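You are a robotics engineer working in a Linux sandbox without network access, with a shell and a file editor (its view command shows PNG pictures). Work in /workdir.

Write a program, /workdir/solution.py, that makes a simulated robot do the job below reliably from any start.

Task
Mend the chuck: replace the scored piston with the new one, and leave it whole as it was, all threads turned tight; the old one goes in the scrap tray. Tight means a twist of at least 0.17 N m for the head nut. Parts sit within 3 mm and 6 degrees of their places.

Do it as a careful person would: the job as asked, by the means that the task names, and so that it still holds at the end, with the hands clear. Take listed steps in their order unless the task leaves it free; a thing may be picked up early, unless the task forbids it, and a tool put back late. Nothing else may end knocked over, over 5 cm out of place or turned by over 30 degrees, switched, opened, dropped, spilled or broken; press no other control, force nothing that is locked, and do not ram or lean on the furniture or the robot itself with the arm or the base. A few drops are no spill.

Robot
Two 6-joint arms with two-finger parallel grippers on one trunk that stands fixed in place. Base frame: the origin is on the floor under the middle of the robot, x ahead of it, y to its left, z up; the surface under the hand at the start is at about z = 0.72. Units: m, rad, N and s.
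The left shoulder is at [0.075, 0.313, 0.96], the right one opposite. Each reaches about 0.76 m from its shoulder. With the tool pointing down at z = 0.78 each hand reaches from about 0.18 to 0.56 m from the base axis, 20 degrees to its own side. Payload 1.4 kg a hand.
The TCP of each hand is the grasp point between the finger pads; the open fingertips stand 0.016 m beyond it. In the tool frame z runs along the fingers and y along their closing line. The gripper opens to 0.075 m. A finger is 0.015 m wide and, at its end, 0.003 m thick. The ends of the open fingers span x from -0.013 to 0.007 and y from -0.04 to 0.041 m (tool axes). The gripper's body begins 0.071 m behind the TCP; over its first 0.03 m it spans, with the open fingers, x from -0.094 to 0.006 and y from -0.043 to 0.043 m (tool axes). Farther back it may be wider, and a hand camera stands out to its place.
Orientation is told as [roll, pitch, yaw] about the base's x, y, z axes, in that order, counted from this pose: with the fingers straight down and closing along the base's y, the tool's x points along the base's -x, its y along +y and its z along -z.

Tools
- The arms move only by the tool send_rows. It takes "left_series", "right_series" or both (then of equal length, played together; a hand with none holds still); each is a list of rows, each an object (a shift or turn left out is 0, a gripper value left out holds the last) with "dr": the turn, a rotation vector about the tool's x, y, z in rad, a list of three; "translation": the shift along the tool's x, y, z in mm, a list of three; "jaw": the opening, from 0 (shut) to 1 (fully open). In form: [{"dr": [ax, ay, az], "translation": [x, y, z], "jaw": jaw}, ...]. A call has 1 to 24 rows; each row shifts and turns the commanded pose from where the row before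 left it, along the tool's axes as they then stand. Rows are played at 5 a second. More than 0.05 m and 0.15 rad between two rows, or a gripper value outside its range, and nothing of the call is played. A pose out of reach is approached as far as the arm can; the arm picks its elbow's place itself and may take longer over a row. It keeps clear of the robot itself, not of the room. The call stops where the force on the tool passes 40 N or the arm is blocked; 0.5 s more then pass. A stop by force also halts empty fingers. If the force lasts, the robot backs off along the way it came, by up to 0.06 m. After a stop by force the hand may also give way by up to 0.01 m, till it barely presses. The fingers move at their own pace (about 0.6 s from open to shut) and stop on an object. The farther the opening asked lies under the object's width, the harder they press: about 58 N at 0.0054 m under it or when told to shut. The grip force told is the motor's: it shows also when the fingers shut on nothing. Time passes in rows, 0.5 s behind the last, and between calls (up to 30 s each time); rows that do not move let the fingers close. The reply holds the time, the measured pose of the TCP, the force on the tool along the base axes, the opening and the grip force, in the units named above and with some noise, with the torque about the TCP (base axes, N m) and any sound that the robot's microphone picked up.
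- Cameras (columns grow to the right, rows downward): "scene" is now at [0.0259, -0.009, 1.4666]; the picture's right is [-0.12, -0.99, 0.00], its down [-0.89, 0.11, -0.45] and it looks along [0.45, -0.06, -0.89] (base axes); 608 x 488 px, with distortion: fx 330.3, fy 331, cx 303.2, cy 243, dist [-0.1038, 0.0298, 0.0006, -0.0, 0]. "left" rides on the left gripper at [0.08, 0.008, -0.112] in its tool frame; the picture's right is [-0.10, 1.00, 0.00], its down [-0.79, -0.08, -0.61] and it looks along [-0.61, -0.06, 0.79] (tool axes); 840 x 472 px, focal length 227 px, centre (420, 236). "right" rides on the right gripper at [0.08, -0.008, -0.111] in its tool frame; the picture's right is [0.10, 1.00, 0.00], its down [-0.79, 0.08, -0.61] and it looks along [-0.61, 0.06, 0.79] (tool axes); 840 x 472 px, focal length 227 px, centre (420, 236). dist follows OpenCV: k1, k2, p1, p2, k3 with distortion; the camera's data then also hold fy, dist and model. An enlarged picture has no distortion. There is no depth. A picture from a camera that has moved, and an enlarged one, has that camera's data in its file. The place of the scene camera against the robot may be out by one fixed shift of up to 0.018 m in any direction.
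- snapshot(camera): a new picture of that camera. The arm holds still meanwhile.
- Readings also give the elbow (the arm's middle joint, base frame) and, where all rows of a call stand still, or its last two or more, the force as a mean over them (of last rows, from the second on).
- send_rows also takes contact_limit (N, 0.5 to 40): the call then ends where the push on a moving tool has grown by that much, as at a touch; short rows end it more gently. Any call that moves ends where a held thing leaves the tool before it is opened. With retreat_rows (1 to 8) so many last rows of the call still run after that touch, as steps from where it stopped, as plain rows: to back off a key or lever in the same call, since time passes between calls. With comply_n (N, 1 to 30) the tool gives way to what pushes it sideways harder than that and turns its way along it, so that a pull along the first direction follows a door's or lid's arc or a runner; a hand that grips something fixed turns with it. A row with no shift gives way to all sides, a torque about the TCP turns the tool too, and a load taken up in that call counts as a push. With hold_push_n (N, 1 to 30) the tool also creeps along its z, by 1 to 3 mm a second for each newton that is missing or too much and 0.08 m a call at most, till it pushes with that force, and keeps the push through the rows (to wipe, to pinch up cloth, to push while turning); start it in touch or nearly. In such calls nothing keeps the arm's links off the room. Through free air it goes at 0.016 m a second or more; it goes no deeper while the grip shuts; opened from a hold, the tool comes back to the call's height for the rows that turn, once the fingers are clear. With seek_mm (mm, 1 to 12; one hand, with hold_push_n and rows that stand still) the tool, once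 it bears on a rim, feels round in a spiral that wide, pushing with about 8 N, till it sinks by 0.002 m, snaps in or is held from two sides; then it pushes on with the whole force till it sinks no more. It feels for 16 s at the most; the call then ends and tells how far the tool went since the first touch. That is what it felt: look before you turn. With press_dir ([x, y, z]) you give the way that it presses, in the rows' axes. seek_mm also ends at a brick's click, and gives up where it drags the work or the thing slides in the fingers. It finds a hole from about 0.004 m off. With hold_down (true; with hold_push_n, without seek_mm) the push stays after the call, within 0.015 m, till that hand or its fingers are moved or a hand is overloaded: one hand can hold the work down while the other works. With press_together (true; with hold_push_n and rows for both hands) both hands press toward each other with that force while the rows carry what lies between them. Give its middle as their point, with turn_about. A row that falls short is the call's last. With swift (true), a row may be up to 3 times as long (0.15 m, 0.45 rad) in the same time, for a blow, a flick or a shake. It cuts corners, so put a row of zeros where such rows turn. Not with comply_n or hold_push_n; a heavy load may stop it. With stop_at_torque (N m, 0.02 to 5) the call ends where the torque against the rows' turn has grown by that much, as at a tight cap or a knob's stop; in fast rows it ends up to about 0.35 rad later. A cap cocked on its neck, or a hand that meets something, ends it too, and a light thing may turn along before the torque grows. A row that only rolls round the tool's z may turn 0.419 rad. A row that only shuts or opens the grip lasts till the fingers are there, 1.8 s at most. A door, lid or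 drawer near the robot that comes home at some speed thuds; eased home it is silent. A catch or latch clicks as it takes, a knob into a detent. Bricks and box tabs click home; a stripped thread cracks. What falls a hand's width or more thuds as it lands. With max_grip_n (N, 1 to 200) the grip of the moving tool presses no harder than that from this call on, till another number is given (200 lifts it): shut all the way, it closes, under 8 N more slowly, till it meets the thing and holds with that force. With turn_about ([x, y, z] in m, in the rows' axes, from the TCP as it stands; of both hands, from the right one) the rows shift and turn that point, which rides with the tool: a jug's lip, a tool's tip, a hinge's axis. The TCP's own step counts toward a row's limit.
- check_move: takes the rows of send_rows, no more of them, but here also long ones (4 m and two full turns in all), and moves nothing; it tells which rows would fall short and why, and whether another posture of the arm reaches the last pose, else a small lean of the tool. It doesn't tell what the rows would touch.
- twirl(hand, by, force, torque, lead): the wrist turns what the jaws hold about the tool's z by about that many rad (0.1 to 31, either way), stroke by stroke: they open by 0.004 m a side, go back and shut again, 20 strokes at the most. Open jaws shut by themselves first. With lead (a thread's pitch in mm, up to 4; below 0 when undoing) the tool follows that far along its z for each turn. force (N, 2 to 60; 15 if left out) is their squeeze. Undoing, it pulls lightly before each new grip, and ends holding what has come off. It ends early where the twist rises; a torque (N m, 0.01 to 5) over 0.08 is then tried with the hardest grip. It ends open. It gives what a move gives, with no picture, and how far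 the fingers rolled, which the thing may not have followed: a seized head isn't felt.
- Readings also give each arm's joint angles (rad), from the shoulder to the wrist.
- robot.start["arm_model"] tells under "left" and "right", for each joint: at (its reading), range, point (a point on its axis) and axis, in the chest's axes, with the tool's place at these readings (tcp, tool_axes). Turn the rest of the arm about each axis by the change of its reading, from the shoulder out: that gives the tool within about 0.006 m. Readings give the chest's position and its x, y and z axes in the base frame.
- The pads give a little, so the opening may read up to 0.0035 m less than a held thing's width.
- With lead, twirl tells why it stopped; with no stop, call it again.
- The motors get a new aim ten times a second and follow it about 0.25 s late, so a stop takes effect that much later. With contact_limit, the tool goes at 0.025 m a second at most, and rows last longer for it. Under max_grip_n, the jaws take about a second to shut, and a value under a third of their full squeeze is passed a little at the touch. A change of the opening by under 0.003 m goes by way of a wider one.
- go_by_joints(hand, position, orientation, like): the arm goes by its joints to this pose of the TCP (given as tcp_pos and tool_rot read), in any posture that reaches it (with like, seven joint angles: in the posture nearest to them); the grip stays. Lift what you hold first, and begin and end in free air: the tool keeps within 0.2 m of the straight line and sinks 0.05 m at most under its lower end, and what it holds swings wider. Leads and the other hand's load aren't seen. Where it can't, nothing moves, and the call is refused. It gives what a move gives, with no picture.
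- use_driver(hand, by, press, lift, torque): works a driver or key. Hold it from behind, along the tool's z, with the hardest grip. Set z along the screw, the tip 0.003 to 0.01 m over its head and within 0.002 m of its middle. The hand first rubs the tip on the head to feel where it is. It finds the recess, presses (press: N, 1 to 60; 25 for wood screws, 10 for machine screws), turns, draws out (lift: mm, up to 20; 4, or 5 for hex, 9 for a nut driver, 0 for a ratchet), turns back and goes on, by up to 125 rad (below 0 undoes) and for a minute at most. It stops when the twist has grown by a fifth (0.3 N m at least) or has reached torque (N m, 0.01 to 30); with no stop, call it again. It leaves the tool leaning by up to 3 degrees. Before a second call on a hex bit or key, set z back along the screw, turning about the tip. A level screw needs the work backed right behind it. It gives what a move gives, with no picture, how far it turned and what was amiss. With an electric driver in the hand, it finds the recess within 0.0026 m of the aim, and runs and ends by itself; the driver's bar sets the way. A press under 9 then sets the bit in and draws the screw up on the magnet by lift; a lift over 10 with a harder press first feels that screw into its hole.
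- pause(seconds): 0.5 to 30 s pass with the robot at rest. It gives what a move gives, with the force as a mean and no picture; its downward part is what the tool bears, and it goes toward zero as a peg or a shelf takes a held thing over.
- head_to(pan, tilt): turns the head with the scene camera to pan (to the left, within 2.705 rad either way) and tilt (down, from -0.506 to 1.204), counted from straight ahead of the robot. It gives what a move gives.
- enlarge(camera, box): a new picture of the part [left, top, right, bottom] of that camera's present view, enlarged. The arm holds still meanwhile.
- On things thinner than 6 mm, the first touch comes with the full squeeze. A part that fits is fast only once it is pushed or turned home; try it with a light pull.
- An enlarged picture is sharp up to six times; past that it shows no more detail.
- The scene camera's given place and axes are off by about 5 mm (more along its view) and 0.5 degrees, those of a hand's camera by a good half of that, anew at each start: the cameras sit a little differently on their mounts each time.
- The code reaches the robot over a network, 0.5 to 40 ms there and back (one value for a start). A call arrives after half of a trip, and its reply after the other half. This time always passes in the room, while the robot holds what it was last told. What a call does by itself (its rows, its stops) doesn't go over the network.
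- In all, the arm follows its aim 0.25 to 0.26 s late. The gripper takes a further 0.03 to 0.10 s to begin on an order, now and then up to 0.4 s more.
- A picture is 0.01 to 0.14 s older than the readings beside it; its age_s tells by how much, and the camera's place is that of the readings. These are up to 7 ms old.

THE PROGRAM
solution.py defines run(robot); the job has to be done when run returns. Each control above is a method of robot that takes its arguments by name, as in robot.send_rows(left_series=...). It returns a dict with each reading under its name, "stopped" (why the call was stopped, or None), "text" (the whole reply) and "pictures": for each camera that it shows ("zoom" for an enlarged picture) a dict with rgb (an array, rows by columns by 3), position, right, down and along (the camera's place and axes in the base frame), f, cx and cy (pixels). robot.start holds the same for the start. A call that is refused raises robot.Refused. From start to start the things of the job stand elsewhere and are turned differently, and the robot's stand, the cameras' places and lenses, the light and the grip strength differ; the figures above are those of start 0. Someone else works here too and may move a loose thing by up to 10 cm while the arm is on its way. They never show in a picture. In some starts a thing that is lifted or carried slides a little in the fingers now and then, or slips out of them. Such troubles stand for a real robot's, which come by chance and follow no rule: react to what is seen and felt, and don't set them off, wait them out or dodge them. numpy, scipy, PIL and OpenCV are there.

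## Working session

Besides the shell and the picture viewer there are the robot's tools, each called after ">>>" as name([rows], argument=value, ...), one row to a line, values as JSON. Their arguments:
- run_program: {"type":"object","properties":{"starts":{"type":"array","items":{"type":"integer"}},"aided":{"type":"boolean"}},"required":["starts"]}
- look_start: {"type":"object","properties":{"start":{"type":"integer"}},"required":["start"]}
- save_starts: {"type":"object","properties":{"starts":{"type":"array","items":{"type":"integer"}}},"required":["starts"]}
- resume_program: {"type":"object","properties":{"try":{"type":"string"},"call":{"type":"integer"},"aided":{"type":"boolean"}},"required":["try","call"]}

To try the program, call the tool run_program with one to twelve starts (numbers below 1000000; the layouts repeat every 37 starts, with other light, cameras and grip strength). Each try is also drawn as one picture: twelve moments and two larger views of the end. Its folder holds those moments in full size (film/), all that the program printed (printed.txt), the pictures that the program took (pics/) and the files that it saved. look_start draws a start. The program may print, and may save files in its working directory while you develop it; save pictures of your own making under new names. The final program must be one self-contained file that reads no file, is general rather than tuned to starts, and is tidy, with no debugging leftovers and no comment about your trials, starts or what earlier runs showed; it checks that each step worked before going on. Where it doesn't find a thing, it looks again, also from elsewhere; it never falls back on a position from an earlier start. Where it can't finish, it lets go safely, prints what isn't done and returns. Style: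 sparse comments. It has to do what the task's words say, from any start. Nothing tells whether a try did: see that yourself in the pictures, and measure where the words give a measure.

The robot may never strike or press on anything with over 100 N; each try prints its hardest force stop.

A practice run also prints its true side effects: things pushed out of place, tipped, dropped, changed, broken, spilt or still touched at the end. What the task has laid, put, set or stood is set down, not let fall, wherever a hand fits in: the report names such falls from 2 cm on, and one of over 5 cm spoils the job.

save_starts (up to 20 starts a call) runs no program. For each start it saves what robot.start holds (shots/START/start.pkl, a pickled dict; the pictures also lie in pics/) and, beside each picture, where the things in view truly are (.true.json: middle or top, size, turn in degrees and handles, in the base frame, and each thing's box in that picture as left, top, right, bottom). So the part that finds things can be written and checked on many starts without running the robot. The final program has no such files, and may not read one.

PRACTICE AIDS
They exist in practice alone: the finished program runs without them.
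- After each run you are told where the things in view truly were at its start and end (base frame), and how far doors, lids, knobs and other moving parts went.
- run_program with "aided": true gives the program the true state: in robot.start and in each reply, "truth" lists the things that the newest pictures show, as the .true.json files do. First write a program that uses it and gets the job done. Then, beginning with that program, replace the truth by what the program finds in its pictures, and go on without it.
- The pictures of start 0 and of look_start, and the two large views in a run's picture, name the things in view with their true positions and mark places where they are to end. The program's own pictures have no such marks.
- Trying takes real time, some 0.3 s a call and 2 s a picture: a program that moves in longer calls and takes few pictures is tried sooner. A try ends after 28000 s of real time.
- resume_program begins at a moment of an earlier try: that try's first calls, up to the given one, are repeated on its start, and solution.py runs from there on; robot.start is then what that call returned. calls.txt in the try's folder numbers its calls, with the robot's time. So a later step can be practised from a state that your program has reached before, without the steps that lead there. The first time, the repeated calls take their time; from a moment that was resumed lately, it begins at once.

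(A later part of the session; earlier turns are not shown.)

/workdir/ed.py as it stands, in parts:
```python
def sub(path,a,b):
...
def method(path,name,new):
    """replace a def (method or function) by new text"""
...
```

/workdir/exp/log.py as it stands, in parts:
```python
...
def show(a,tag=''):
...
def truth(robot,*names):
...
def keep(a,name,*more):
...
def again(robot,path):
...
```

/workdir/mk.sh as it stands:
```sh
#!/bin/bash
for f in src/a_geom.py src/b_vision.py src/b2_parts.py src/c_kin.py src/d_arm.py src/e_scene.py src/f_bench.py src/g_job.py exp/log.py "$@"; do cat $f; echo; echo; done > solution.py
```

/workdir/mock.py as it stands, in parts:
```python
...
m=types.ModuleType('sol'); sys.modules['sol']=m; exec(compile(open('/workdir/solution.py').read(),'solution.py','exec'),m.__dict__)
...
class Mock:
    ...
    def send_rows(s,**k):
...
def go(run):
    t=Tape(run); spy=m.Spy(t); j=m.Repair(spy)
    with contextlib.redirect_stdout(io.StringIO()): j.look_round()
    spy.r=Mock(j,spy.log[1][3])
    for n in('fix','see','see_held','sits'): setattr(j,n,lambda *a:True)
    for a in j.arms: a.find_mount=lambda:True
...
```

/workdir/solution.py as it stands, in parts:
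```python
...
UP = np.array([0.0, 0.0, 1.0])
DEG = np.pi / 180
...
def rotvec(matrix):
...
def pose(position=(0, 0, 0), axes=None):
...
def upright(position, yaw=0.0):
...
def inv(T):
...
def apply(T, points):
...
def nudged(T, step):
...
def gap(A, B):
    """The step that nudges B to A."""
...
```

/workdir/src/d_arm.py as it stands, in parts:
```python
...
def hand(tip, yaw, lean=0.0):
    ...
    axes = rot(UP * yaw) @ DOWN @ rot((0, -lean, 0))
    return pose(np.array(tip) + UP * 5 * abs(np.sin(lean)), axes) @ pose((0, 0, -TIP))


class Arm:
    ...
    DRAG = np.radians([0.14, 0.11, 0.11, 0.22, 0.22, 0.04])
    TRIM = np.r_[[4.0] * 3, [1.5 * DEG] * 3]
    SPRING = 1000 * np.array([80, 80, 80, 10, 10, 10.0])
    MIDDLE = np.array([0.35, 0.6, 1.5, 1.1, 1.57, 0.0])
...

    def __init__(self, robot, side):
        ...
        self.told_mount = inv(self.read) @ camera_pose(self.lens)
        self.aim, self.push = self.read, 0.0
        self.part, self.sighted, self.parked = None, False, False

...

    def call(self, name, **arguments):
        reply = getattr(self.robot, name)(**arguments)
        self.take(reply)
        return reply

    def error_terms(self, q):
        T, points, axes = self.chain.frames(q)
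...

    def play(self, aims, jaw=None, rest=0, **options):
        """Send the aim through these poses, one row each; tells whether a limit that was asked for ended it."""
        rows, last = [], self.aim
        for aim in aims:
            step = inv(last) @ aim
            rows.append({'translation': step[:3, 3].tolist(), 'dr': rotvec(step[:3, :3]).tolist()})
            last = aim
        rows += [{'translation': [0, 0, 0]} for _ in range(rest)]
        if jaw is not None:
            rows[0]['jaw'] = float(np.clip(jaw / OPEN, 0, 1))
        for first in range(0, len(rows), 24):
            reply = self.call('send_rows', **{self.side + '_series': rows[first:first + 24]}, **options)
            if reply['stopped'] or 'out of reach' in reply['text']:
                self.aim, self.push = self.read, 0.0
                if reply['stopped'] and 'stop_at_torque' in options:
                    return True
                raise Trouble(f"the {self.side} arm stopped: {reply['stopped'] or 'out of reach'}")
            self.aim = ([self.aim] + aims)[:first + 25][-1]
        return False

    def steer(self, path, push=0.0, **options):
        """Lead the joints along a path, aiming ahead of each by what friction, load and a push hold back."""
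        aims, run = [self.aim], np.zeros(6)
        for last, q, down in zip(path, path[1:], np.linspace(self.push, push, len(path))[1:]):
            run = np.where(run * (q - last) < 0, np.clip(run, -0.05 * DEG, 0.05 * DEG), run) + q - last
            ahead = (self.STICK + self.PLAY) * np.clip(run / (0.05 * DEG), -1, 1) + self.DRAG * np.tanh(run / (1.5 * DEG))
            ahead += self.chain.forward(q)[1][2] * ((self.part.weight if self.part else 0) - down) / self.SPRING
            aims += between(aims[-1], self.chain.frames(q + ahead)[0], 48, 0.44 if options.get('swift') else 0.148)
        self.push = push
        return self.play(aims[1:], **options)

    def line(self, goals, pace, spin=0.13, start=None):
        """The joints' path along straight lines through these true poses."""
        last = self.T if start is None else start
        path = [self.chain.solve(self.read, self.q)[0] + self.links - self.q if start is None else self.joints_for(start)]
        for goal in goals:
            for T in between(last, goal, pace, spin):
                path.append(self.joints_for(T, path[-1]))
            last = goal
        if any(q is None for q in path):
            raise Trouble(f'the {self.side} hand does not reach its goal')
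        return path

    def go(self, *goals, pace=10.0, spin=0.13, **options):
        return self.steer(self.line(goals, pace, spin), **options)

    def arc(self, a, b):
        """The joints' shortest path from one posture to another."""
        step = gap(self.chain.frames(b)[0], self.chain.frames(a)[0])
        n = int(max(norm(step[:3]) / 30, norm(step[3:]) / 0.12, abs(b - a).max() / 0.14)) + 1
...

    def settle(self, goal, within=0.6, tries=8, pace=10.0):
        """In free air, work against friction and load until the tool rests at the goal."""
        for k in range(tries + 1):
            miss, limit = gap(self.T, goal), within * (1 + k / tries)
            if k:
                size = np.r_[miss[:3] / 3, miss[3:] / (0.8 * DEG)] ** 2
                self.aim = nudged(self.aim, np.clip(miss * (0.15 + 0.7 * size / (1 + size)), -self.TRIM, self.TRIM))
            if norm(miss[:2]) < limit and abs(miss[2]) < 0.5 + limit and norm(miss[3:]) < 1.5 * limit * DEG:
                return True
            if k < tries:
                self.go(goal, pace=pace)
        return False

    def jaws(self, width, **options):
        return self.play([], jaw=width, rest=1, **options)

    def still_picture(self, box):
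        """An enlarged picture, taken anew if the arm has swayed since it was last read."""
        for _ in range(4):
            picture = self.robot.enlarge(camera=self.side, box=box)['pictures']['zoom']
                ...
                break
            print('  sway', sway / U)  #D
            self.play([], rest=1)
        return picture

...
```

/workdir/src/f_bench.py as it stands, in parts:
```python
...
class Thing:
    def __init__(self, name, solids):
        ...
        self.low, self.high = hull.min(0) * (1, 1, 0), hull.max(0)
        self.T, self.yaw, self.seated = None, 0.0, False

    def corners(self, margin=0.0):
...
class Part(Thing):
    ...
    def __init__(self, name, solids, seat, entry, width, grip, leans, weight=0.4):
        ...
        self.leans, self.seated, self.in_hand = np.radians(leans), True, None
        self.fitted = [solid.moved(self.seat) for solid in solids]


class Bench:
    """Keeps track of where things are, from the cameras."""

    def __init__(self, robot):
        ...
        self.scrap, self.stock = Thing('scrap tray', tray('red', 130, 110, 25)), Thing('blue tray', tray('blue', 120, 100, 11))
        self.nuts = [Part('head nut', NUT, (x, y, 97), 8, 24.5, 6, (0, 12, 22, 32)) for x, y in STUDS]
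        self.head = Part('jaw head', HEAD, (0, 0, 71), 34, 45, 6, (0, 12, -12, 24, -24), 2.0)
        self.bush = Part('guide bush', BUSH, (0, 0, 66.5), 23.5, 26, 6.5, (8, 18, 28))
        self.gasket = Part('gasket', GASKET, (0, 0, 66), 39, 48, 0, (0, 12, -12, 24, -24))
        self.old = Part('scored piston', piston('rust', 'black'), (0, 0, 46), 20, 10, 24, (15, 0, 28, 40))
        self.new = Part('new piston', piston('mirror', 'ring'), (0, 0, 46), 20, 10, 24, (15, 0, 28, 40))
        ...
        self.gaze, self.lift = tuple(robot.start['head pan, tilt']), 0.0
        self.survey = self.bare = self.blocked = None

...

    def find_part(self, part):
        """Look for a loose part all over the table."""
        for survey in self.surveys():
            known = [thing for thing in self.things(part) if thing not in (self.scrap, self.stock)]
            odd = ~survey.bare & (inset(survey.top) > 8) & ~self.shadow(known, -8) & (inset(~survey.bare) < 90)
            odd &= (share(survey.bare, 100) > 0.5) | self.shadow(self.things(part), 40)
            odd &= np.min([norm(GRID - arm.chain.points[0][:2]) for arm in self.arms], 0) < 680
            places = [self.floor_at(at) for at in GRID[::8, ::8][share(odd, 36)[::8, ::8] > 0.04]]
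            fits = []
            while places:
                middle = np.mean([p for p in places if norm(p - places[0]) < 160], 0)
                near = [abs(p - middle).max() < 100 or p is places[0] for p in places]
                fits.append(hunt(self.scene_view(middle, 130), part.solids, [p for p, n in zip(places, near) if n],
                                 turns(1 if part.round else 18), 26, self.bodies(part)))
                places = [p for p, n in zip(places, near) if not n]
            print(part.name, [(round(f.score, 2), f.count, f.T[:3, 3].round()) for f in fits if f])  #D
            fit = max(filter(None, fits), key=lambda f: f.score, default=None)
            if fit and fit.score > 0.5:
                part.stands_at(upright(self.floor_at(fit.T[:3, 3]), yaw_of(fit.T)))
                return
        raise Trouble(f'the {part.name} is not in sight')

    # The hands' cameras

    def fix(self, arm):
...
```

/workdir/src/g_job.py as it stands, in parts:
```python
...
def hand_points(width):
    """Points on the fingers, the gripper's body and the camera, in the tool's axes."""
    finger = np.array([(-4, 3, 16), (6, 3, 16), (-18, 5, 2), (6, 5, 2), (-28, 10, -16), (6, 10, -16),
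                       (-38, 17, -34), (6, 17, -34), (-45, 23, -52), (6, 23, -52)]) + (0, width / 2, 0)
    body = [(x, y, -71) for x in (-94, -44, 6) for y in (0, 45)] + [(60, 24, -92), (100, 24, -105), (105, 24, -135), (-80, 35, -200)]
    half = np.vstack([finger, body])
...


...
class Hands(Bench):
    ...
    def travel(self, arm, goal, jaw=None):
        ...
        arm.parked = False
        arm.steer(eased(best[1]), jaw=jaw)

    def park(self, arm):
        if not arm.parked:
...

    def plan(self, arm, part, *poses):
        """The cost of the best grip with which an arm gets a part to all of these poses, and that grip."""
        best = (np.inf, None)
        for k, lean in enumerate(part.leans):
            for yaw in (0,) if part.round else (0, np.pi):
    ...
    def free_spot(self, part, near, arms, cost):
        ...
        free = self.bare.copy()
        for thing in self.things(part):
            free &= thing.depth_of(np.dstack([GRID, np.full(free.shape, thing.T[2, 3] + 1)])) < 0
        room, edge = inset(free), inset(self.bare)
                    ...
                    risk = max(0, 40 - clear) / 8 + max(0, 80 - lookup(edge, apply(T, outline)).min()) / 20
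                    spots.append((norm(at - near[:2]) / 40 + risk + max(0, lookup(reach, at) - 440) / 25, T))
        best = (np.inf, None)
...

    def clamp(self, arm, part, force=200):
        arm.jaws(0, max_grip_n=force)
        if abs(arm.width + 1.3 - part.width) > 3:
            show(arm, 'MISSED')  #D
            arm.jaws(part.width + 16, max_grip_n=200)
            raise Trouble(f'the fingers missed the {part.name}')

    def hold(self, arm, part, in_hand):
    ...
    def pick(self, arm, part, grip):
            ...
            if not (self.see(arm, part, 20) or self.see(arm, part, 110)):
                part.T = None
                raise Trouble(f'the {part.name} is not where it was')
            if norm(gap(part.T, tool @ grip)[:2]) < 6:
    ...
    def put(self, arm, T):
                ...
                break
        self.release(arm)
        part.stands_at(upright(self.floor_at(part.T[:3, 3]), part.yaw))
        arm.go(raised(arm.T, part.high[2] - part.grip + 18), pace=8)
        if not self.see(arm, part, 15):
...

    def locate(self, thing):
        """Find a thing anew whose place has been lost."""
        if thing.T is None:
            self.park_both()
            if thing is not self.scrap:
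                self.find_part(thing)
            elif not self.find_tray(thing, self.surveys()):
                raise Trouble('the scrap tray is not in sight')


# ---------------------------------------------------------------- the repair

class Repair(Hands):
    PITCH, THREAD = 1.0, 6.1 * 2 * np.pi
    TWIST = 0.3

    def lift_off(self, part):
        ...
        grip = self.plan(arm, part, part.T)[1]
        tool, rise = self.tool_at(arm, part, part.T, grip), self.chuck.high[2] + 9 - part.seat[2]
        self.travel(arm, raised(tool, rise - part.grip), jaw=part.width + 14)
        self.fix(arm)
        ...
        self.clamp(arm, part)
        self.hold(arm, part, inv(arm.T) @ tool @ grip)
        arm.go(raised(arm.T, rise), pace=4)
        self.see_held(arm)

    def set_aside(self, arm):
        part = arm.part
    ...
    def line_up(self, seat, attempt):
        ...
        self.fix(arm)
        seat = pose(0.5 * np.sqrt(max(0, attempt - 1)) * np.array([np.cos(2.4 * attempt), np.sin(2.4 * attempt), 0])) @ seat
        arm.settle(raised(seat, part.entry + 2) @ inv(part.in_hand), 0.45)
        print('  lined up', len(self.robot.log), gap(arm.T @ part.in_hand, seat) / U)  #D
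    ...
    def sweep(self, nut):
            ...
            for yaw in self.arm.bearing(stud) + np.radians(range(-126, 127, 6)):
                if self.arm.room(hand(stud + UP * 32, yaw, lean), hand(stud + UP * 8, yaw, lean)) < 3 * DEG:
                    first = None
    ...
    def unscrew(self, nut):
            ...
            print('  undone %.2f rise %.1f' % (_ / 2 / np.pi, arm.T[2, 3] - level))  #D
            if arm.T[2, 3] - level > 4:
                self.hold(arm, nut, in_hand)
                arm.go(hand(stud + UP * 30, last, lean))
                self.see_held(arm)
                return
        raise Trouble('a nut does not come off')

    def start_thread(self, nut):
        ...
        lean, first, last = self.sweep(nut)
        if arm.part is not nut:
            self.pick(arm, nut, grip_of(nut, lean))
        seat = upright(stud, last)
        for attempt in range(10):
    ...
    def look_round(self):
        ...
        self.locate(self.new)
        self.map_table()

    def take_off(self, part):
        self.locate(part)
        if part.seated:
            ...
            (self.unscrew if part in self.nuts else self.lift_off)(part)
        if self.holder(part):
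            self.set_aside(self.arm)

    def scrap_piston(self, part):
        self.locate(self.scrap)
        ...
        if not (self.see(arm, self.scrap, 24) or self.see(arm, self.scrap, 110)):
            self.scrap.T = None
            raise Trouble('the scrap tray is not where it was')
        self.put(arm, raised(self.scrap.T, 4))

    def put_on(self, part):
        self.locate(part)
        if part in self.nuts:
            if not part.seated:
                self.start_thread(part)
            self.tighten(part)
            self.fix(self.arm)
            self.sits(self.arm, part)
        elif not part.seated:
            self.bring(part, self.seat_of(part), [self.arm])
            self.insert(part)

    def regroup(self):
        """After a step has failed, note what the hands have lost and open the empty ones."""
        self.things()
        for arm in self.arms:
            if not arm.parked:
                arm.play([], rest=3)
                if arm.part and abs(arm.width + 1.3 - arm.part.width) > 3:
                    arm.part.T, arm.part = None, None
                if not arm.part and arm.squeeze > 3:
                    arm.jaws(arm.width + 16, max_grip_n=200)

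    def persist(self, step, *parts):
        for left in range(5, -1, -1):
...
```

```bash
cd /workdir && cat ed.py && cat > /tmp/e1.py <<'E'
exec(open('ed.py').read())
A,F,G='src/d_arm.py','src/f_bench.py','src/g_job.py'
sub(A,"""pose(np.array(tip) + UP * 5 * abs(np.sin(lean)), axes) @ pose((0, 0, -TIP))""","""pose(np.array(tip) + UP * 2.5 * abs(np.sin(lean)), axes) @ pose((-6 * np.sin(lean), 0, -TIP))""")
sub(A,"""    TRIM = np.r_[[4.0] * 3, [1.5 * DEG] * 3]
""","""    TRIM = np.r_[[8.0] * 3, [1.2 * DEG] * 3]
    STRIDE = np.array([0.1, 0.1, 0.15, 0.2, 0.25, 0.5])
""")
sub(A,"""        self.aim, self.push = self.read, 0.0
        self.part,""","""        self.aim, self.trim, self.push = self.read, np.zeros(6), 0.0
        self.part,""")
method(A,'play','''    def play(self, aims, jaw=None, rest=0, **options):
        """Send the aim through these poses, one row each."""
        rows, last = [], self.aim
        for aim in aims:
            step = inv(last) @ aim
            rows.append({'translation': step[:3, 3].tolist(), 'dr': rotvec(step[:3, :3]).tolist()})
            last = aim
        rows += [{'translation': [0, 0, 0]} for _ in range(rest)]
        if jaw is not None:
            rows[0]['jaw'] = float(np.clip(jaw / OPEN, 0, 1))
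        for first in range(0, len(rows), 24):
            reply = self.robot.send_rows(**{self.side + '_series': rows[first:first + 24]}, **options)
            self.take(reply)
            if reply['stopped'] or 'out of reach' in reply['text']:
                self.aim, self.trim, self.push = self.read, np.zeros(6), 0.0
                raise Trouble(f"the {self.side} arm stopped: {reply['stopped'] or 'out of reach'}")
            self.aim = ([self.aim] + aims)[:first + 25][-1]

    def steady(self):
        """Wait for the arm to stop swinging."""
        for _ in range(6):
            before = self.read
            self.play([], rest=1)
            if norm(gap(self.read, before)[:3]) < 0.5:
                break
''')
sub(A,"""    def call(self, name, **arguments):
        reply = getattr(self.robot, name)(**arguments)
        self.take(reply)
        return reply

""","")
sub(A,"between(aims[-1], self.chain.frames(q + ahead)[0], 48","between(aims[-1], nudged(self.chain.frames(q + ahead)[0], self.trim), 48")
sub(A,"""        return self.play(aims[1:], **options)
""","""        self.play(aims[1:], **options)
        if self.q[2] < 45 * DEG:
            self.steady()
""")
method(A,'line','''    def line(self, goals, pace, spin=0.13, start=None):
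        """The joints' path along straight lines through these true poses."""
        poses = [self.T if start is None else start]
        for goal in goals:
            poses += between(poses[-1], goal, pace, spin)
        path = [self.chain.solve(self.read, self.q)[0] + self.links - self.q if start is None else self.posture(start)]
        for A, B in zip(poses, poses[1:]):
            q = self.posture(B, path[-1])
            n = int(max(abs(q - path[-1]) / self.STRIDE)) + 1
            path += [self.posture(nudged(A, gap(B, A) * k / n), q) for k in range(1, n)] + [q]
        return path

    def posture(self, goal, q=None):
        q = self.joints_for(goal, q)
        if q is None:
            raise Trouble(f'the {self.side} hand does not reach its goal')
        return q
''')
sub(A,"        return self.steer(self.line(goals, pace, spin), **options)","        self.steer(self.line(goals, pace, spin), **options)")
sub(A,"        return self.play([], jaw=width, rest=1, **options)","        self.play([], jaw=width, rest=1, **options)")
method(A,'settle','''    def settle(self, goal, within=0.6, tries=8, pace=10.0):
        """In free air, work against friction and load until the tool rests at the goal."""
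        trim = self.trim
        for k in range(tries + 1):
            miss, limit = gap(self.T, goal), within * (1 + k / tries)
            if k:
                size = np.r_[miss[:3] / 3, miss[3:] / (0.8 * DEG)] ** 2
                step = np.clip(miss * (0.15 + 0.7 * size / (1 + size)), -self.TRIM / 2, self.TRIM / 2)
                self.trim = np.clip(self.trim - step, -self.TRIM, self.TRIM)
            if norm(miss[:2]) < limit and abs(miss[2]) < 0.5 + limit and norm(miss[3:]) < 1.5 * limit * DEG:
                return
            if k > 4 and norm(miss[:3]) > 5:
                show(self, 'BLOCKED %s' % (miss / U))  #D
                self.trim = trim
                raise Trouble(f'something is in the way of the {self.side} hand')
            if k < tries:
                self.go(goal, pace=pace)
        print('  unsettled', len(self.robot.log), miss / U)  #D
''')
sub(A,"""            print('  sway', sway / U)  #D
            self.play([], rest=1)""","""            print('  sway', sway / U)  #D
            self.steady()""")

sub(G,"""    finger = np.array([(-4, 3, 16), (6, 3, 16), (-18, 5, 2), (6, 5, 2), (-28, 10, -16), (6, 10, -16),
                       (-38, 17, -34), (6, 17, -34), (-45, 23, -52), (6, 23, -52)]) + (0, width / 2, 0)
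""","""    finger = np.array([(-4, 3, 16), (6, 3, 16), (-18, 5, 2), (6, 5, 2), (-32, 10, -16), (6, 10, -16), (-48, 17, -31), (6, 17, -33),
                       (-68, 22, -41), (-68, 0, -41), (-93, 25, -46), (-93, 0, -46), (6, 25, -50)]) + (0, width / 2, 0)
""")
sub(G,"""        arm.steer(eased(best[1]), jaw=jaw)
""","""        arm.steer(eased(best[1]), jaw=jaw)
        arm.settle(goal, 10)
""")
sub(G,"""        for thing in self.things(part):
            free &=""","""        for thing in self.things(part) + [place for owner, place in self.kept.items() if owner is not part]:
            free &=""")
sub(G,"""risk + max(0, lookup(reach, at) - 440) / 25, T))""","""risk + max(0, lookup(reach, at) - (440 if part.round else 400)) / 15, T))""")
sub(G,"""    def clamp(self, arm, part, force=200):
        arm.jaws(0, max_grip_n=force)
        if abs(arm.width + 1.3 - part.width) > 3:
            show(arm, 'MISSED')  #D
            arm.jaws(part.width + 16, max_grip_n=200)
            raise Trouble(f'the fingers missed the {part.name}')
""","""    def clamp(self, arm, part, force=200):
        arm.jaws(0, max_grip_n=force)
        if not part.fills(arm):
            show(arm, 'MISSED')  #D
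            raise part.lost('is not between the fingers')
""")
sub(G,"""                part.T = None
                raise Trouble(f'the {part.name} is not where it was')""","""                raise part.lost('is not where it was')""")
sub(G,"""            part.T = None
            raise Trouble(f'the {part.name} does not stand where it was put')""","""            raise part.lost('does not stand where it was put')""")
sub(G,"""            self.scrap.T = None
            raise Trouble('the scrap tray is not where it was')""","""            raise self.scrap.lost('is not where it was')""")
sub(G,"""                break
        self.release(arm)
        part.stands_at""","""                break
        if arm.T[2, 3] > tool[2, 3] + 10:
            self.bare &= norm(GRID - T[:2, 3]) > 20
            raise Trouble(f'something is in the way of the {part.name}')
        self.release(arm)
        part.stands_at""")
method(G,'bring','''    def bring(self, part, goal, arms, leans=None):
        """Get a part into the fingers of one of these arms, with a grip that suits its goal; by way of the table if need be."""
        def to_goal(arm, *poses):
            return self.plan(arm, part, *poses, goal, leans=leans)

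        taker = min(arms, key=lambda arm: to_goal(arm)[0])
        giver, limit = self.holder(part), to_goal(taker)[0] + 5
        if giver in arms and self.stance(giver, part, goal, part.in_hand)[0] < limit:
            return giver
        if not giver:
            giver = min(self.arms, key=lambda arm: self.plan(arm, part, part.T)[0])
            cost, grip, arm = cheapest((*to_goal(arm, part.T), arm) for arm in arms)
            print('BRING', part.name, cost, limit, arm.side)  #D
            if cost < limit + self.plan(giver, part, part.T)[0]:
                self.pick(arm, part, grip)
                return arm
            self.pick(giver, part, self.plan(giver, part, part.T)[1])
        between_us = (giver.chain.points[0] + taker.chain.points[0]) / 2 + (280, 0, 0)
        self.put(giver, self.free_spot(part, between_us, (giver, taker),
                                       lambda T: self.stance(giver, part, T, part.in_hand)[0] + to_goal(taker, T)[0] - limit + 5))
        self.pick(taker, part, to_goal(taker, part.T)[1])
        return taker
''')
sub(G,"def plan(self, arm, part, *poses):","def plan(self, arm, part, *poses, leans=None):")
sub(G,"enumerate(part.leans):","enumerate(leans or part.leans):")
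method(G,'set_aside','''    def aside(self, part, cost):
        middle = self.chuck.T[:3, 3]
        return self.free_spot(part, middle + 0.12 * (self.arm.chain.points[0] - middle), [self.arm], cost)

    def keep_place(self, part):
        """Keep a place on the table free for a large part, before the small ones take the room."""
        grip, place = self.plan(self.arm, part, part.T)[1], Thing(part.name, part.solids)
        place.T = self.aside(part, lambda T: self.stance(self.arm, part, T, grip)[0])
        self.kept[part] = place
''')
sub(G,"""        if self.holder(part):
            self.set_aside(self.arm)
""","""        if self.holder(part):
            self.put(self.arm, self.aside(part, lambda T: self.stance(self.arm, part, T, part.in_hand)[0]))
        self.kept.pop(part, None)
""")
sub(G,"""        self.map_table()
""","""        self.map_table()
        self.keep_place(self.gasket)
        self.keep_place(self.head)
""")
sub(G,"""        self.hold(arm, part, inv(arm.T) @ tool @ grip)
        arm.go(raised(arm.T, rise), pace=4)
        self.see_held(arm)
""","""        in_hand, top = inv(arm.T) @ tool @ grip, raised(arm.T, rise)
        arm.go(top, pace=4)
        arm.settle(top, 5)
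        self.hold(arm, part, in_hand)
        self.see_held(arm)
""")
sub(G,"self.chuck.high[2] + 9 - part.seat[2]\n","TABLE + self.chuck.high[2] + 9 - part.T[2, 3]\n")
method(G,'insert','''    def feel_round(self, tool):
        """Circle ever wider while the part bears lightly on the rim."""
        self.arm.go(*[pose(k / 4 * np.array([np.cos(0.8 * k), np.sin(0.8 * k), 0])) @ tool for k in range(1, 24)], tool)

    def insert(self, part):
        """Lower the held part on to the chuck and press it home."""
        arm = self.arm
        seat = self.tool_at(arm, part, self.seat_of(part), part.in_hand) @ part.in_hand
        for attempt in range(10):
            tool = self.line_up(seat, attempt)
            arm.go(raised(tool, part.entry - 9), pace=2)
            show(arm, 'entered %.1f' % (self.height(seat) - part.entry))  #D
            if self.height(seat) > part.entry - 5:
                self.feel_round(raised(tool, part.entry - 8))
                show(arm, 'felt %.1f' % (self.height(seat) - part.entry))  #D
            if self.height(seat) > part.entry - 4:
                continue
            arm.go(raised(tool, -2), pace=4)
            arm.go(arm.T, arm.T, arm.T, push=5)
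            show(arm, 'pressed %.1f' % self.height(seat))  #D
            if self.height(seat) < 1.8:
                break
        else:
            raise Trouble(f'the {part.name} does not go on to its seat')
        self.release(arm)
        part.T, part.seated = self.seat_of(part), True
        arm.go(raised(arm.T, self.chuck.high[2] + 10 - part.seat[2] - part.grip), pace=8)
''')
sub(G,"""        seat = pose(0.5 * np.sqrt(max(0, attempt - 1)) * np.array([np.cos(2.4 * attempt), np.sin(2.4 * attempt), 0])) @ seat
""","""        seat = pose(0.7 * np.sqrt(max(0, attempt - 1)) * np.array([np.cos(2.4 * attempt), np.sin(2.4 * attempt), 0])) @ seat
        seat = bias(self, seat, attempt)  #D
""")
sub(G,"""            if arm.T[2, 3] - level > 4:
                self.hold(arm, nut, in_hand)
                arm.go(hand(stud + UP * 30, last, lean))
                self.see_held(arm)
                return
""","""            if arm.T[2, 3] - level > 4:
                arm.go(hand(stud + UP * 30, last, lean))
            if arm.T[2, 3] - level > 12:
                self.hold(arm, nut, in_hand)
                self.see_held(arm)
                return
""")
sub(G,"""        if arm.part is not nut:
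            self.pick(arm, nut, grip_of(nut, lean))
""","""        self.bring(nut, self.seat_of(nut), [arm], [lean])
""")
sub(G,"hand(stud + UP * 8, yaw, lean)) < 3 * DEG","hand(stud + UP * 8, yaw, lean)) < 5.5 * DEG")
sub(G,"TWIST = 0.3\n","TWIST = 0.34\n")
method(G,'put_on','''    def put_on(self, part):
        self.locate(part)
        if part in self.nuts:
            if not part.seated:
                self.start_thread(part)
            self.tighten(part)
        else:
            if part.seated and not self.is_home(part):
                self.lift_off(part)
            if not part.seated:
                self.bring(part, self.seat_of(part), [self.arm])
                self.insert(part)
        if not (self.see_on_chuck(self.arm, part) and self.is_home(part)):
            raise part.lost('does not sit in its place')
''')
method(G,'locate','''    def locate(self, thing):
        """Find a thing anew whose place has been lost: a part on the chuck, else anywhere on the table."""
        if thing.T is None and thing in self.parts and self.chuck.covers(thing.last, 30):
            for turn in (0, 45):
                if thing.T is None:
                    self.wake(self.arm)
                    self.travel(self.arm, self.view_of_chuck(self.arm, 140, turn, 0), jaw=OPEN)
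                    self.see_on_chuck(self.arm, thing)
        if thing.T is None:
            self.park_both()
            if thing is not self.scrap:
                self.find_part(thing)
            elif not self.find_tray(thing, self.surveys()):
                raise Trouble('the scrap tray is not in sight')
''')
method(G,'regroup','''    def regroup(self):
        """After a step has failed, ease the hands, note what they have lost and open the empty ones."""
        self.things()
        for arm in self.arms:
            if not arm.parked:
                arm.play(between(arm.aim, arm.read, 10, 0.1), rest=3)
                if arm.part and not arm.part.fills(arm):
                    arm.part.lost('has slipped')
                    arm.part = None
                if not arm.part and arm.squeeze > 3:
                    arm.jaws(arm.width + 16, max_grip_n=200)
''')
sub(F,"""        self.T, self.yaw, self.seated = None, 0.0, False
""","""        self.T, self.yaw, self.seated, self.last = None, 0.0, False, np.zeros(3)

    def lost(self, how):
        self.last, self.T, self.seated = self.T[:3, 3], None, False
        return Trouble(f'the {self.name} {how}')
""")
sub(F,"""        self.fitted = [solid.moved(self.seat) for solid in solids]
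""","""        self.fitted = [solid.moved(self.seat) for solid in solids]

    def fills(self, arm):
        return abs(arm.width + 1.3 - self.width) < 3
""")
sub(F,"self.survey = self.bare = self.blocked = None","self.arm = self.survey = self.bare = self.blocked = None\n        self.kept = {}")
sub(F,"(0, 12, 22, 32))","(0, 12, 22, 32, 40))")
sub(F,"6, (0, 12, -12, 24, -24), 2.0)","6, (0, 12, -12, 24, -24, 36), 2.0)")
sub(F,"0, (0, 12, -12, 24, -24))","0, (0, 12, -12, 24, -24, 36))")
sub(F,"(8, 18, 28))","(8, 18, 28, 38))")
s=open(F).read().replace("(15, 0, 28, 40)","(15, 0, 28, 40, 48)"); open(F,'w').write(s)
method(F,'sits','''    def see_on_chuck(self, arm, part):
        """Whether the camera shows a part on its seat or on its way there."""
        self.fix(arm)
        seat = self.seat_of(part)
        shot = arm.look(apply(seat, np.vstack([part.corners(8), part.corners() + UP * part.entry])))
        prior = stiffness((0.05, 0.05, 3), 0.1) if part.round else stiffness(2, 1)
        for height in np.arange(0, part.entry, 3) if shot else ():
            fit = Fit([shot], part.solids, raised(seat, height), prior, self.bodies(part))
            print('  sits', len(self.robot.log), part.name, '%.2f %d' % (fit.score, fit.count), gap(fit.T, seat) / U)  #D
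            if fit.score > (0.38 if part is self.bush else 0.5):
                part.T, part.seated = raised(seat, fit.T[2, 3] - seat[2, 3]), True
                return True
        return False

    def is_home(self, part):
        return part.seated and part.T[2, 3] < self.seat_of(part)[2, 3] + 2.2
''')
method(F,'find_part','''    def find_part(self, part):
        """Look for a loose part all over the table, beginning where it was last seen."""
        for survey in self.surveys():
            known = [thing for thing in self.things(part) if thing not in (self.scrap, self.stock)]
            odd = ~survey.bare & (inset(survey.top) > 8) & ~self.shadow(known, -8) & (inset(~survey.bare) < 90)
            odd &= (share(survey.bare, 100) > 0.5) | self.shadow(self.things(part), 40)
            odd &= np.min([norm(GRID - arm.chain.points[0][:2]) for arm in self.arms], 0) < 680
            places = [self.floor_at(at) for at in GRID[::8, ::8][share(odd, 36)[::8, ::8] > 0.04]]
            places.sort(key=lambda place: norm(place - part.last))
            best = (0.0, None)
            while places and best[0] < 0.65:
                middle = np.mean([p for p in places if norm(p - places[0]) < 160], 0)
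                near = [abs(p - middle).max() < 100 or p is places[0] for p in places]
                fit = hunt(self.scene_view(middle, 130), part.solids, [p for p, n in zip(places, near) if n],
                           turns(1 if part.round else 18), 26, self.bodies(part))
                places = [p for p, n in zip(places, near) if not n]
                print(part.name, fit and (round(fit.score, 2), fit.count, fit.T[:3, 3].round()))  #D
                if fit and fit.score > best[0] and not self.taken(part, fit.T):
                    best = fit.score, fit.T
            if best[0] > 0.5:
                part.stands_at(upright(self.floor_at(best[1][:3, 3]), yaw_of(best[1])))
                return
        raise Trouble(f'the {part.name} is not in sight')
''')
E
python3 /tmp/e1.py && cat >> exp/log.py <<'E'
def bias(j,seat,attempt): return seat
E
sed -i "s/'fix','see','see_held','sits'/'fix','see','see_held','see_on_chuck'/" mock.py
cat > exp/e13.py <<'E'
def exp(robot):
    j=Repair(robot); j.look_round(); keep(j,'s0'); truth(robot,'piston','tray','jaw')
    for t in (j.chuck,j.scrap,j.stock,j.new): print('FOUND',t.name,t.T is not None and (t.T[:3,3].round(),round(yaw_of(t.T)/DEG)))
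    print('cpu',time.process_time())
E
./mk.sh exp/e13.py; python3 -c "exec(open('solution.py').read())"; grep -n "def call\|\.call(" src/*
```

```text
def sub(path,a,b):
    path='/workdir/src/'+path if '/' not in path else path
    s=open(path).read(); assert s.count(a)==1,(path,s.count(a),a); open(path,'w').write(s.replace(a,b))
def method(path,name,new):
    """replace a def (method or function) by new text"""
    import re
    path='/workdir/src/'+path
    L=open(path).read().split('\n'); k=[i for i,l in enumerate(L) if re.match(r'\s*def '+name+r'\(',l)]; assert len(k)==1,(name,k); k=k[0]
    ind=len(L[k])-len(L[k].lstrip()); e=k+1
    while e<len(L) and (not L[e].strip() or len(L[e])-len(L[e].lstrip())>ind): e+=1
    while not L[e-1].strip(): e-=1
    new=new.strip('\n').split('\n') if new.strip() else []
    if not new: e+=1
    open(path,'w').write('\n'.join(L[:k]+new+L[e:]))
src/d_arm.py:54:    def call(self, name, **arguments):
src/d_arm.py:126:            reply = self.call('send_rows', **{self.side + '_series': rows[first:first + 24]}, **options)Traceback (most recent call last):
  File "/tmp/e1.py", line 11, in <module>
    method(A,'play','''    def play(self, aims, jaw=None, rest=0, **options):
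    ~~~~~~^^^^^^^^^^^^^^^^^^^^^^^^^^^^^^^^^^^^^^^^^^^^^^^^^^^^^^^^^^^^^^^^^^^
            """Send the aim through these poses, one row each."""
            ^^^^^^^^^^^^^^^^^^^^^^^^^^^^^^^^^^^^^^^^^^^^^^^^^^^^^
    ...<22 lines>...
                    break
                    ^^^^^
    ''')
    ^^^^
  File "<string>", line 8, in method
FileNotFoundError: [Errno 2] No such file or directory: '/workdir/src/src/d_arm.py'
```

```bash
cd /workdir && sed -i "s#    path='/workdir/src/'+path\$#    path='/workdir/src/'+path if '/' not in path else path#" ed.py && python3 - <<'E'
L=open('/tmp/e1.py').read().split('\n')
exec('\n'.join(L[:2]+L[10:]))
E
./mk.sh exp/e13.py; python3 -c "exec(open('solution.py').read())"; grep -n "def call\|\.call(" src/*
```

```text
(no output)
```

```bash
cd /workdir && python3 - <<'E'
s=open('mock.py').read()
s=s.replace("""    with contextlib.redirect_stdout(io.StringIO()): j.look_round()
    spy.r=Mock(j,spy.log[1][3])
""","""    old=m.again(spy,run+'/s0')[0]; spy.log=[]
    for a in j.arms: a.take(t.tape[1][3]); a.aim=a.read; a.parked=True
    for n in('survey','bare','blocked'): setattr(j,n,getattr(old,n))
    for a,b in zip([j.chuck,j.scrap,j.stock,*j.parts],[old.chuck,old.scrap,old.stock,*old.parts]): a.T=b.T
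    j.arm=j.arms[old.arms.index(old.arm)]; j.keep_place(j.gasket); j.keep_place(j.head)
    spy.r=Mock(j,t.tape[1][3])
""")
open('mock.py','w').write(s)
E
for s in 23 8 19 16 5 12 3 4 20 33 11; do echo $s; done | OMP_NUM_THREADS=1 xargs -P2 -I{} sh -c 'python3 mock.py 017_start{} > /tmp/mock{}.txt 2>&1'; for s in 23 8 19 16 5 12 3 4 20 33 11; do echo == $s $(grep -E "SWEEP" /tmp/mock$s.txt | head -2 | tr -d '\n') $(grep -E "spot" /tmp/mock$s.txt | sed 's/  spot//; s/ 0\.  *\]/]/; s/\.[0-9][0-9]//g; s/  */ /g' | tr -d '\n') clash $(grep -oE "clash [1-9][0-9]*" /tmp/mock$s.txt | cut -d' ' -f2| tr '\n' ' '); grep -E "TROUBLE|MOCK|Error|DONE|BLOCK" /tmp/mock$s.txt | head -3| cut -c1-200; done
```

```text
== 23 SWEEP [ 12. -103.79 64.21]SWEEP [ 32. -94.71 31.29] gasket [ -69 -105 ] 3.6 jaw head [-197 -88 ] 6.0 head nut [ 42 -105 ] 3.9 clash
314 BLOCKED [ 0.46 -0.77  5.13 -0.04 -0.31  0.08] T [538.8  43.4 849.7] aim-read [ 0.  0. -0. -0.  0.  0.] F [ 1.3 -1.1  0.4] M [0.  0.  0.1] w 44.0 0
TROUBLE 314 something is in the way of the left hand
328 BLOCKED [ 0.3  -0.71  5.26 -0.02 -0.27  0.08] T [538.7  43.4 849.8] aim-read [ 0.  0. -0. -0.  0.  0.] F [ 1.3 -1.1  0.4] M [0.  0.  0.1] w 44.0 0
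== 8 SWEEP [ 12. -110.92 81.08]SWEEP [ 12. -110.92 81.08] gasket [ -25 -111 ] 3.6 jaw head [-153 -79 ] 4.7 clash
29 BLOCKED [-0.95 -0.92 -4.93 -0.04  0.36 -0.28] T [542.9 172.4 839.5] aim-read [ 0. -0. -0. -0. -0.  0.] F [0.6 0.  0.9] M [0.  0.  0.1] w 44.0 0
TROUBLE 29 something is in the way of the left hand
39 BLOCKED [-0.9  -0.88 -5.04 -0.04  0.35 -0.28] T [542.9 172.5 839.4] aim-read [ 0. -0. -0.  0. -0.  0.] F [0.6 0.  0.9] M [0.  0.  0.1] w 44.0 0
== 19 SWEEP [ 22. -41.87 90.13]SWEEP [ 22. -41.87 90.13] gasket [ 66 -107 ] 3.0 jaw head [134 74 ] 3.6 clash
25 BLOCKED [-0.82  0.14 -5.07 -0.22  0.22 -0.11] T [535.3 -82.6 839.5] aim-read [ 0.  0. -0.  0.  0. -0.] F [ 2.3 -2.4  3. ] M [0.  0.  0.1] w 44.0 0
TROUBLE 25 something is in the way of the right hand
39 BLOCKED [-0.71  0.16 -5.18 -0.2   0.2  -0.1 ] T [535.4 -82.6 839.4] aim-read [ 0.  0. -0.  0.  0. -0.] F [ 2.3 -2.4  3. ] M [0.  0.  0.1] w 44.0 0
== 16 SWEEP [ 12. -116.45 99.55]SWEEP [ 12. -120.77 83.23] gasket [ -15 -114 ] 4.0 jaw head [-143 -66 ] 4.0 head nut [ 96 -98 ] 3.7 head nut [-207 -98 ] 6.5 jaw head [-143 -66 ] 5.0 clash 1
151 BLOCKED [-1.12  0.89 -4.94  0.06  0.4   0.26] T [529.7 185.9 813.1] aim-read [ 0.  0.  0. -0.  0.  0.] F [0.8 0.8 0.1] M [0.  0.  0.1] w 59.0 0
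TROUBLE 151 something is in the way of the left hand
185 BLOCKED [-0.79  1.51 -4.8   0.22  0.31 -0.07] T [528.6 186.8 809.5] aim-read [-0.  0.  0. -0.  0.  0.] F [0.8 0.8 0.1] M [0.  0.  0.1] w 40.0 0
== 5 SWEEP [ 12. -110.9 105.1]SWEEP [ 12. -121.51 94.49] gasket [ -0.9 -103 ] 3.7 jaw head [ 159.1 -102 ] 8.4 head nut [-129 -39 ] 3.1 head nut [-112.9 -103 ] 4.7 jaw head [ 159.1 -102 ] 8.4 guide bush [126 -38 ] 7.3 clash
254 BLOCKED [-1.    0.63 -4.87 -0.04  0.39 -0.09] T [534.  231.5 802.1] aim-read [-0. -0.  0. -0.  0.  0.] F [ 0.7 -0.9  0.1] M [0.  0.  0.1] w 62.0 0
TROUBLE 254 something is in the way of the left hand
261 BLOCKED [-1.    0.63 -4.87 -0.04  0.39 -0.09] T [534.  231.5 802.1] aim-read [ 0. -0.  0. -0.  0. -0.] F [ 0.7 -0.9  0.1] M [0.  0.  0.1] w 62.0 0
== 12 SWEEP [ 0. -130.3 97.7]SWEEP [ 12. -134.82 81.18] gasket [ -20 -114 ] 3.9 jaw head [-148 -51 ] 3.3 head nut [ 91 -82 ] 3.8 head nut [ 91 -146 ] 6.4 jaw head [-148 -51 ] 3.3 guide bush [-212.5 -99.7 ] 6.6 gasket [ -20 -114 ] 4.3 clash 3 8 3 3 3 3 3
260 BLOCKED [-1.92 -0.03 -5.7   0.3   0.29 -0.31] T [585.9 -63.7 780.2] aim-read [-0. -0. -0.  0.  0. -0.] F [ 1.  -0.5  0.9] M [0.  0.  0.1] w 32.0 0
TROUBLE 260 something is in the way of the left hand
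267 BLOCKED [-1.93 -0.04 -5.68  0.3   0.29 -0.31] T [585.9 -63.7 780.2] aim-read [-0. -0. -0.  0. -0. -0.] F [ 1.  -0.5  0.9] M [0.  0.  0.1] w 32.0 0
== 3 SWEEP [ 0. -116.44 111.56]SWEEP [ 0. -128.3 99.7] gasket [-91.5 -99.5 ] 4.3 jaw head [ 100.5 -100 ] 4.5 head nut [ 4.5 -99 ] 4.2 head nut [-123 -19 ] 3.7 jaw head [100 -84 ] 5.4 guide bush [-187 -35 ] 5.0 gasket [-107 -115 ] 5.6 clash 5 3 3 3 3 3
266 BLOCKED [ 0.08  1.53 -5.7   0.33  0.14 -0.1 ] T [ 359.5 -264.2  784.6] aim-read [-0. -0. -0.  0. -0. -0.] F [ 0.9 -1.2  0.2] M [0.  0.  0.1] w 32.0 0
TROUBLE 266 something is in the way of the left hand
279 BLOCKED [ 0.09  1.54 -5.67  0.33  0.14 -0.1 ] T [ 359.5 -264.2  784.7] aim-read [-0. -0. -0.  0. -0. -0.] F [ 0.9 -1.2  0.2] M [0.  0.  0.1] w 32.0 0
== 4 SWEEP [ 0. -116.71 111.29]SWEEP [ 0. -131.96 96.04] gasket [-136 -31 ] 4.9 jaw head [ -9 -112 ] 4.8 head nut [102 -81 ] 3.3 head nut [-7 95 ] 3.4 jaw head [ -9 -112 ] 4.8 guide bush [56 94 ] 4.7 gasket [-136 -31 ] 4.9 clash
195 BLOCKED [-1.28  1.11 -5.59  0.29  0.12  0.15] T [ 318.5 -253.   754.8] aim-read [-0. -0. -0. -0.  0.  0.] F [ 0.9 -0.3  0.7] M [0.  0.  0.1] w 32.0 0
TROUBLE 195 something is in the way of the left hand
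203 BLOCKED [ 0.43  1.98 -5.62  0.33  0.   -0.1 ] T [ 320.3 -252.1  754.7] aim-read [-0. -0. -0. -0.  0.  0.] F [ 0.9 -0.3  0.7] M [0.  0.  0.1] w 32.0 0
== 20 SWEEP [ 0. -128.76 99.24]SWEEP [ 0. -142.67 85.33] gasket [ -28 -106 ] 4.1 jaw head [-140 -11 ] 3.4 head nut [-13 85 ] 4.8 head nut [-77 85 ] 4.1 jaw head [-140 -11 ] 3.4 guide bush [-141 100 ] 4.7 gasket [ -28 -106 ] 4.2 clash
196 BLOCKED [-1.79  0.48 -5.58  0.18  0.25  0.13] T [ 449.4 -171.5  754.8] aim-read [ 0.  0. -0.  0. -0.  0.] F [1.3 0.  1.5] M [0.  0.  0.1] w 32.0 0
TROUBLE 196 something is in the way of the left hand
204 BLOCKED [ 0.11  2.12 -5.55  0.34  0.07 -0.05] T [ 451.3 -169.8  754.8] aim-read [ 0.  0. -0.  0. -0.  0.] F [1.3 0.  1.5] M [0.  0.  0.1] w 32.0 0
== 33 SWEEP [ 0. -124.88 103.12]SWEEP [ 0. -137.4 90.6] gasket [ -17 -113 ] 3.9 jaw head [-145. -48 ] 3.4 head nut [ 94 -98 ] 3.0 head nut [127 -34 ] 3.5 jaw head [-145. -48 ] 3.4 guide bush [-128 63.1 ] 3.9 gasket [ -17 -113 ] 3.9 clash 5 1 3 3 3 3 3
259 BLOCKED [-1.47  0.21 -5.07 -0.14  0.33 -0.13] T [ 556.6 -171.6  781.4] aim-read [ 0. -0. -0.  0.  0. -0.] F [2.3 0.8 2.6] M [0.  0.  0.1] w 32.0 0
TROUBLE 259 something is in the way of the right hand
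266 BLOCKED [-1.47  0.21 -5.08 -0.15  0.33 -0.12] T [ 556.6 -171.6  781.4] aim-read [ 0. -0. -0.  0.  0. -0.] F [2.3 0.8 2.6] M [0.  0.  0.1] w 32.0 0
== 11 SWEEP [ 22. -41.04 90.96]SWEEP [ 22. -41.04 90.96] gasket [ 69 -101 ] 4.1 jaw head [137 33 ] 3.6 clash 819
23 BLOCKED [ 0.8  -0.09  5.04  0.22 -0.21  0.11] T [534.2 -75.8 849.7] aim-read [ 0.  0. -0. -0.  0.  0.] F [ 0.5  0.4 -0.2] M [0.  0.  0.1] w 44.0 0
TROUBLE 23 something is in the way of the right hand
37 BLOCKED [ 0.71 -0.15  5.18  0.2  -0.19  0.11] T [534.1 -75.9 849.8] aim-read [ 0.  0. -0. -0.  0.  0.] F [ 0.5  0.4 -0.2] M [0.  0.  0.1] w 44.0 0
```

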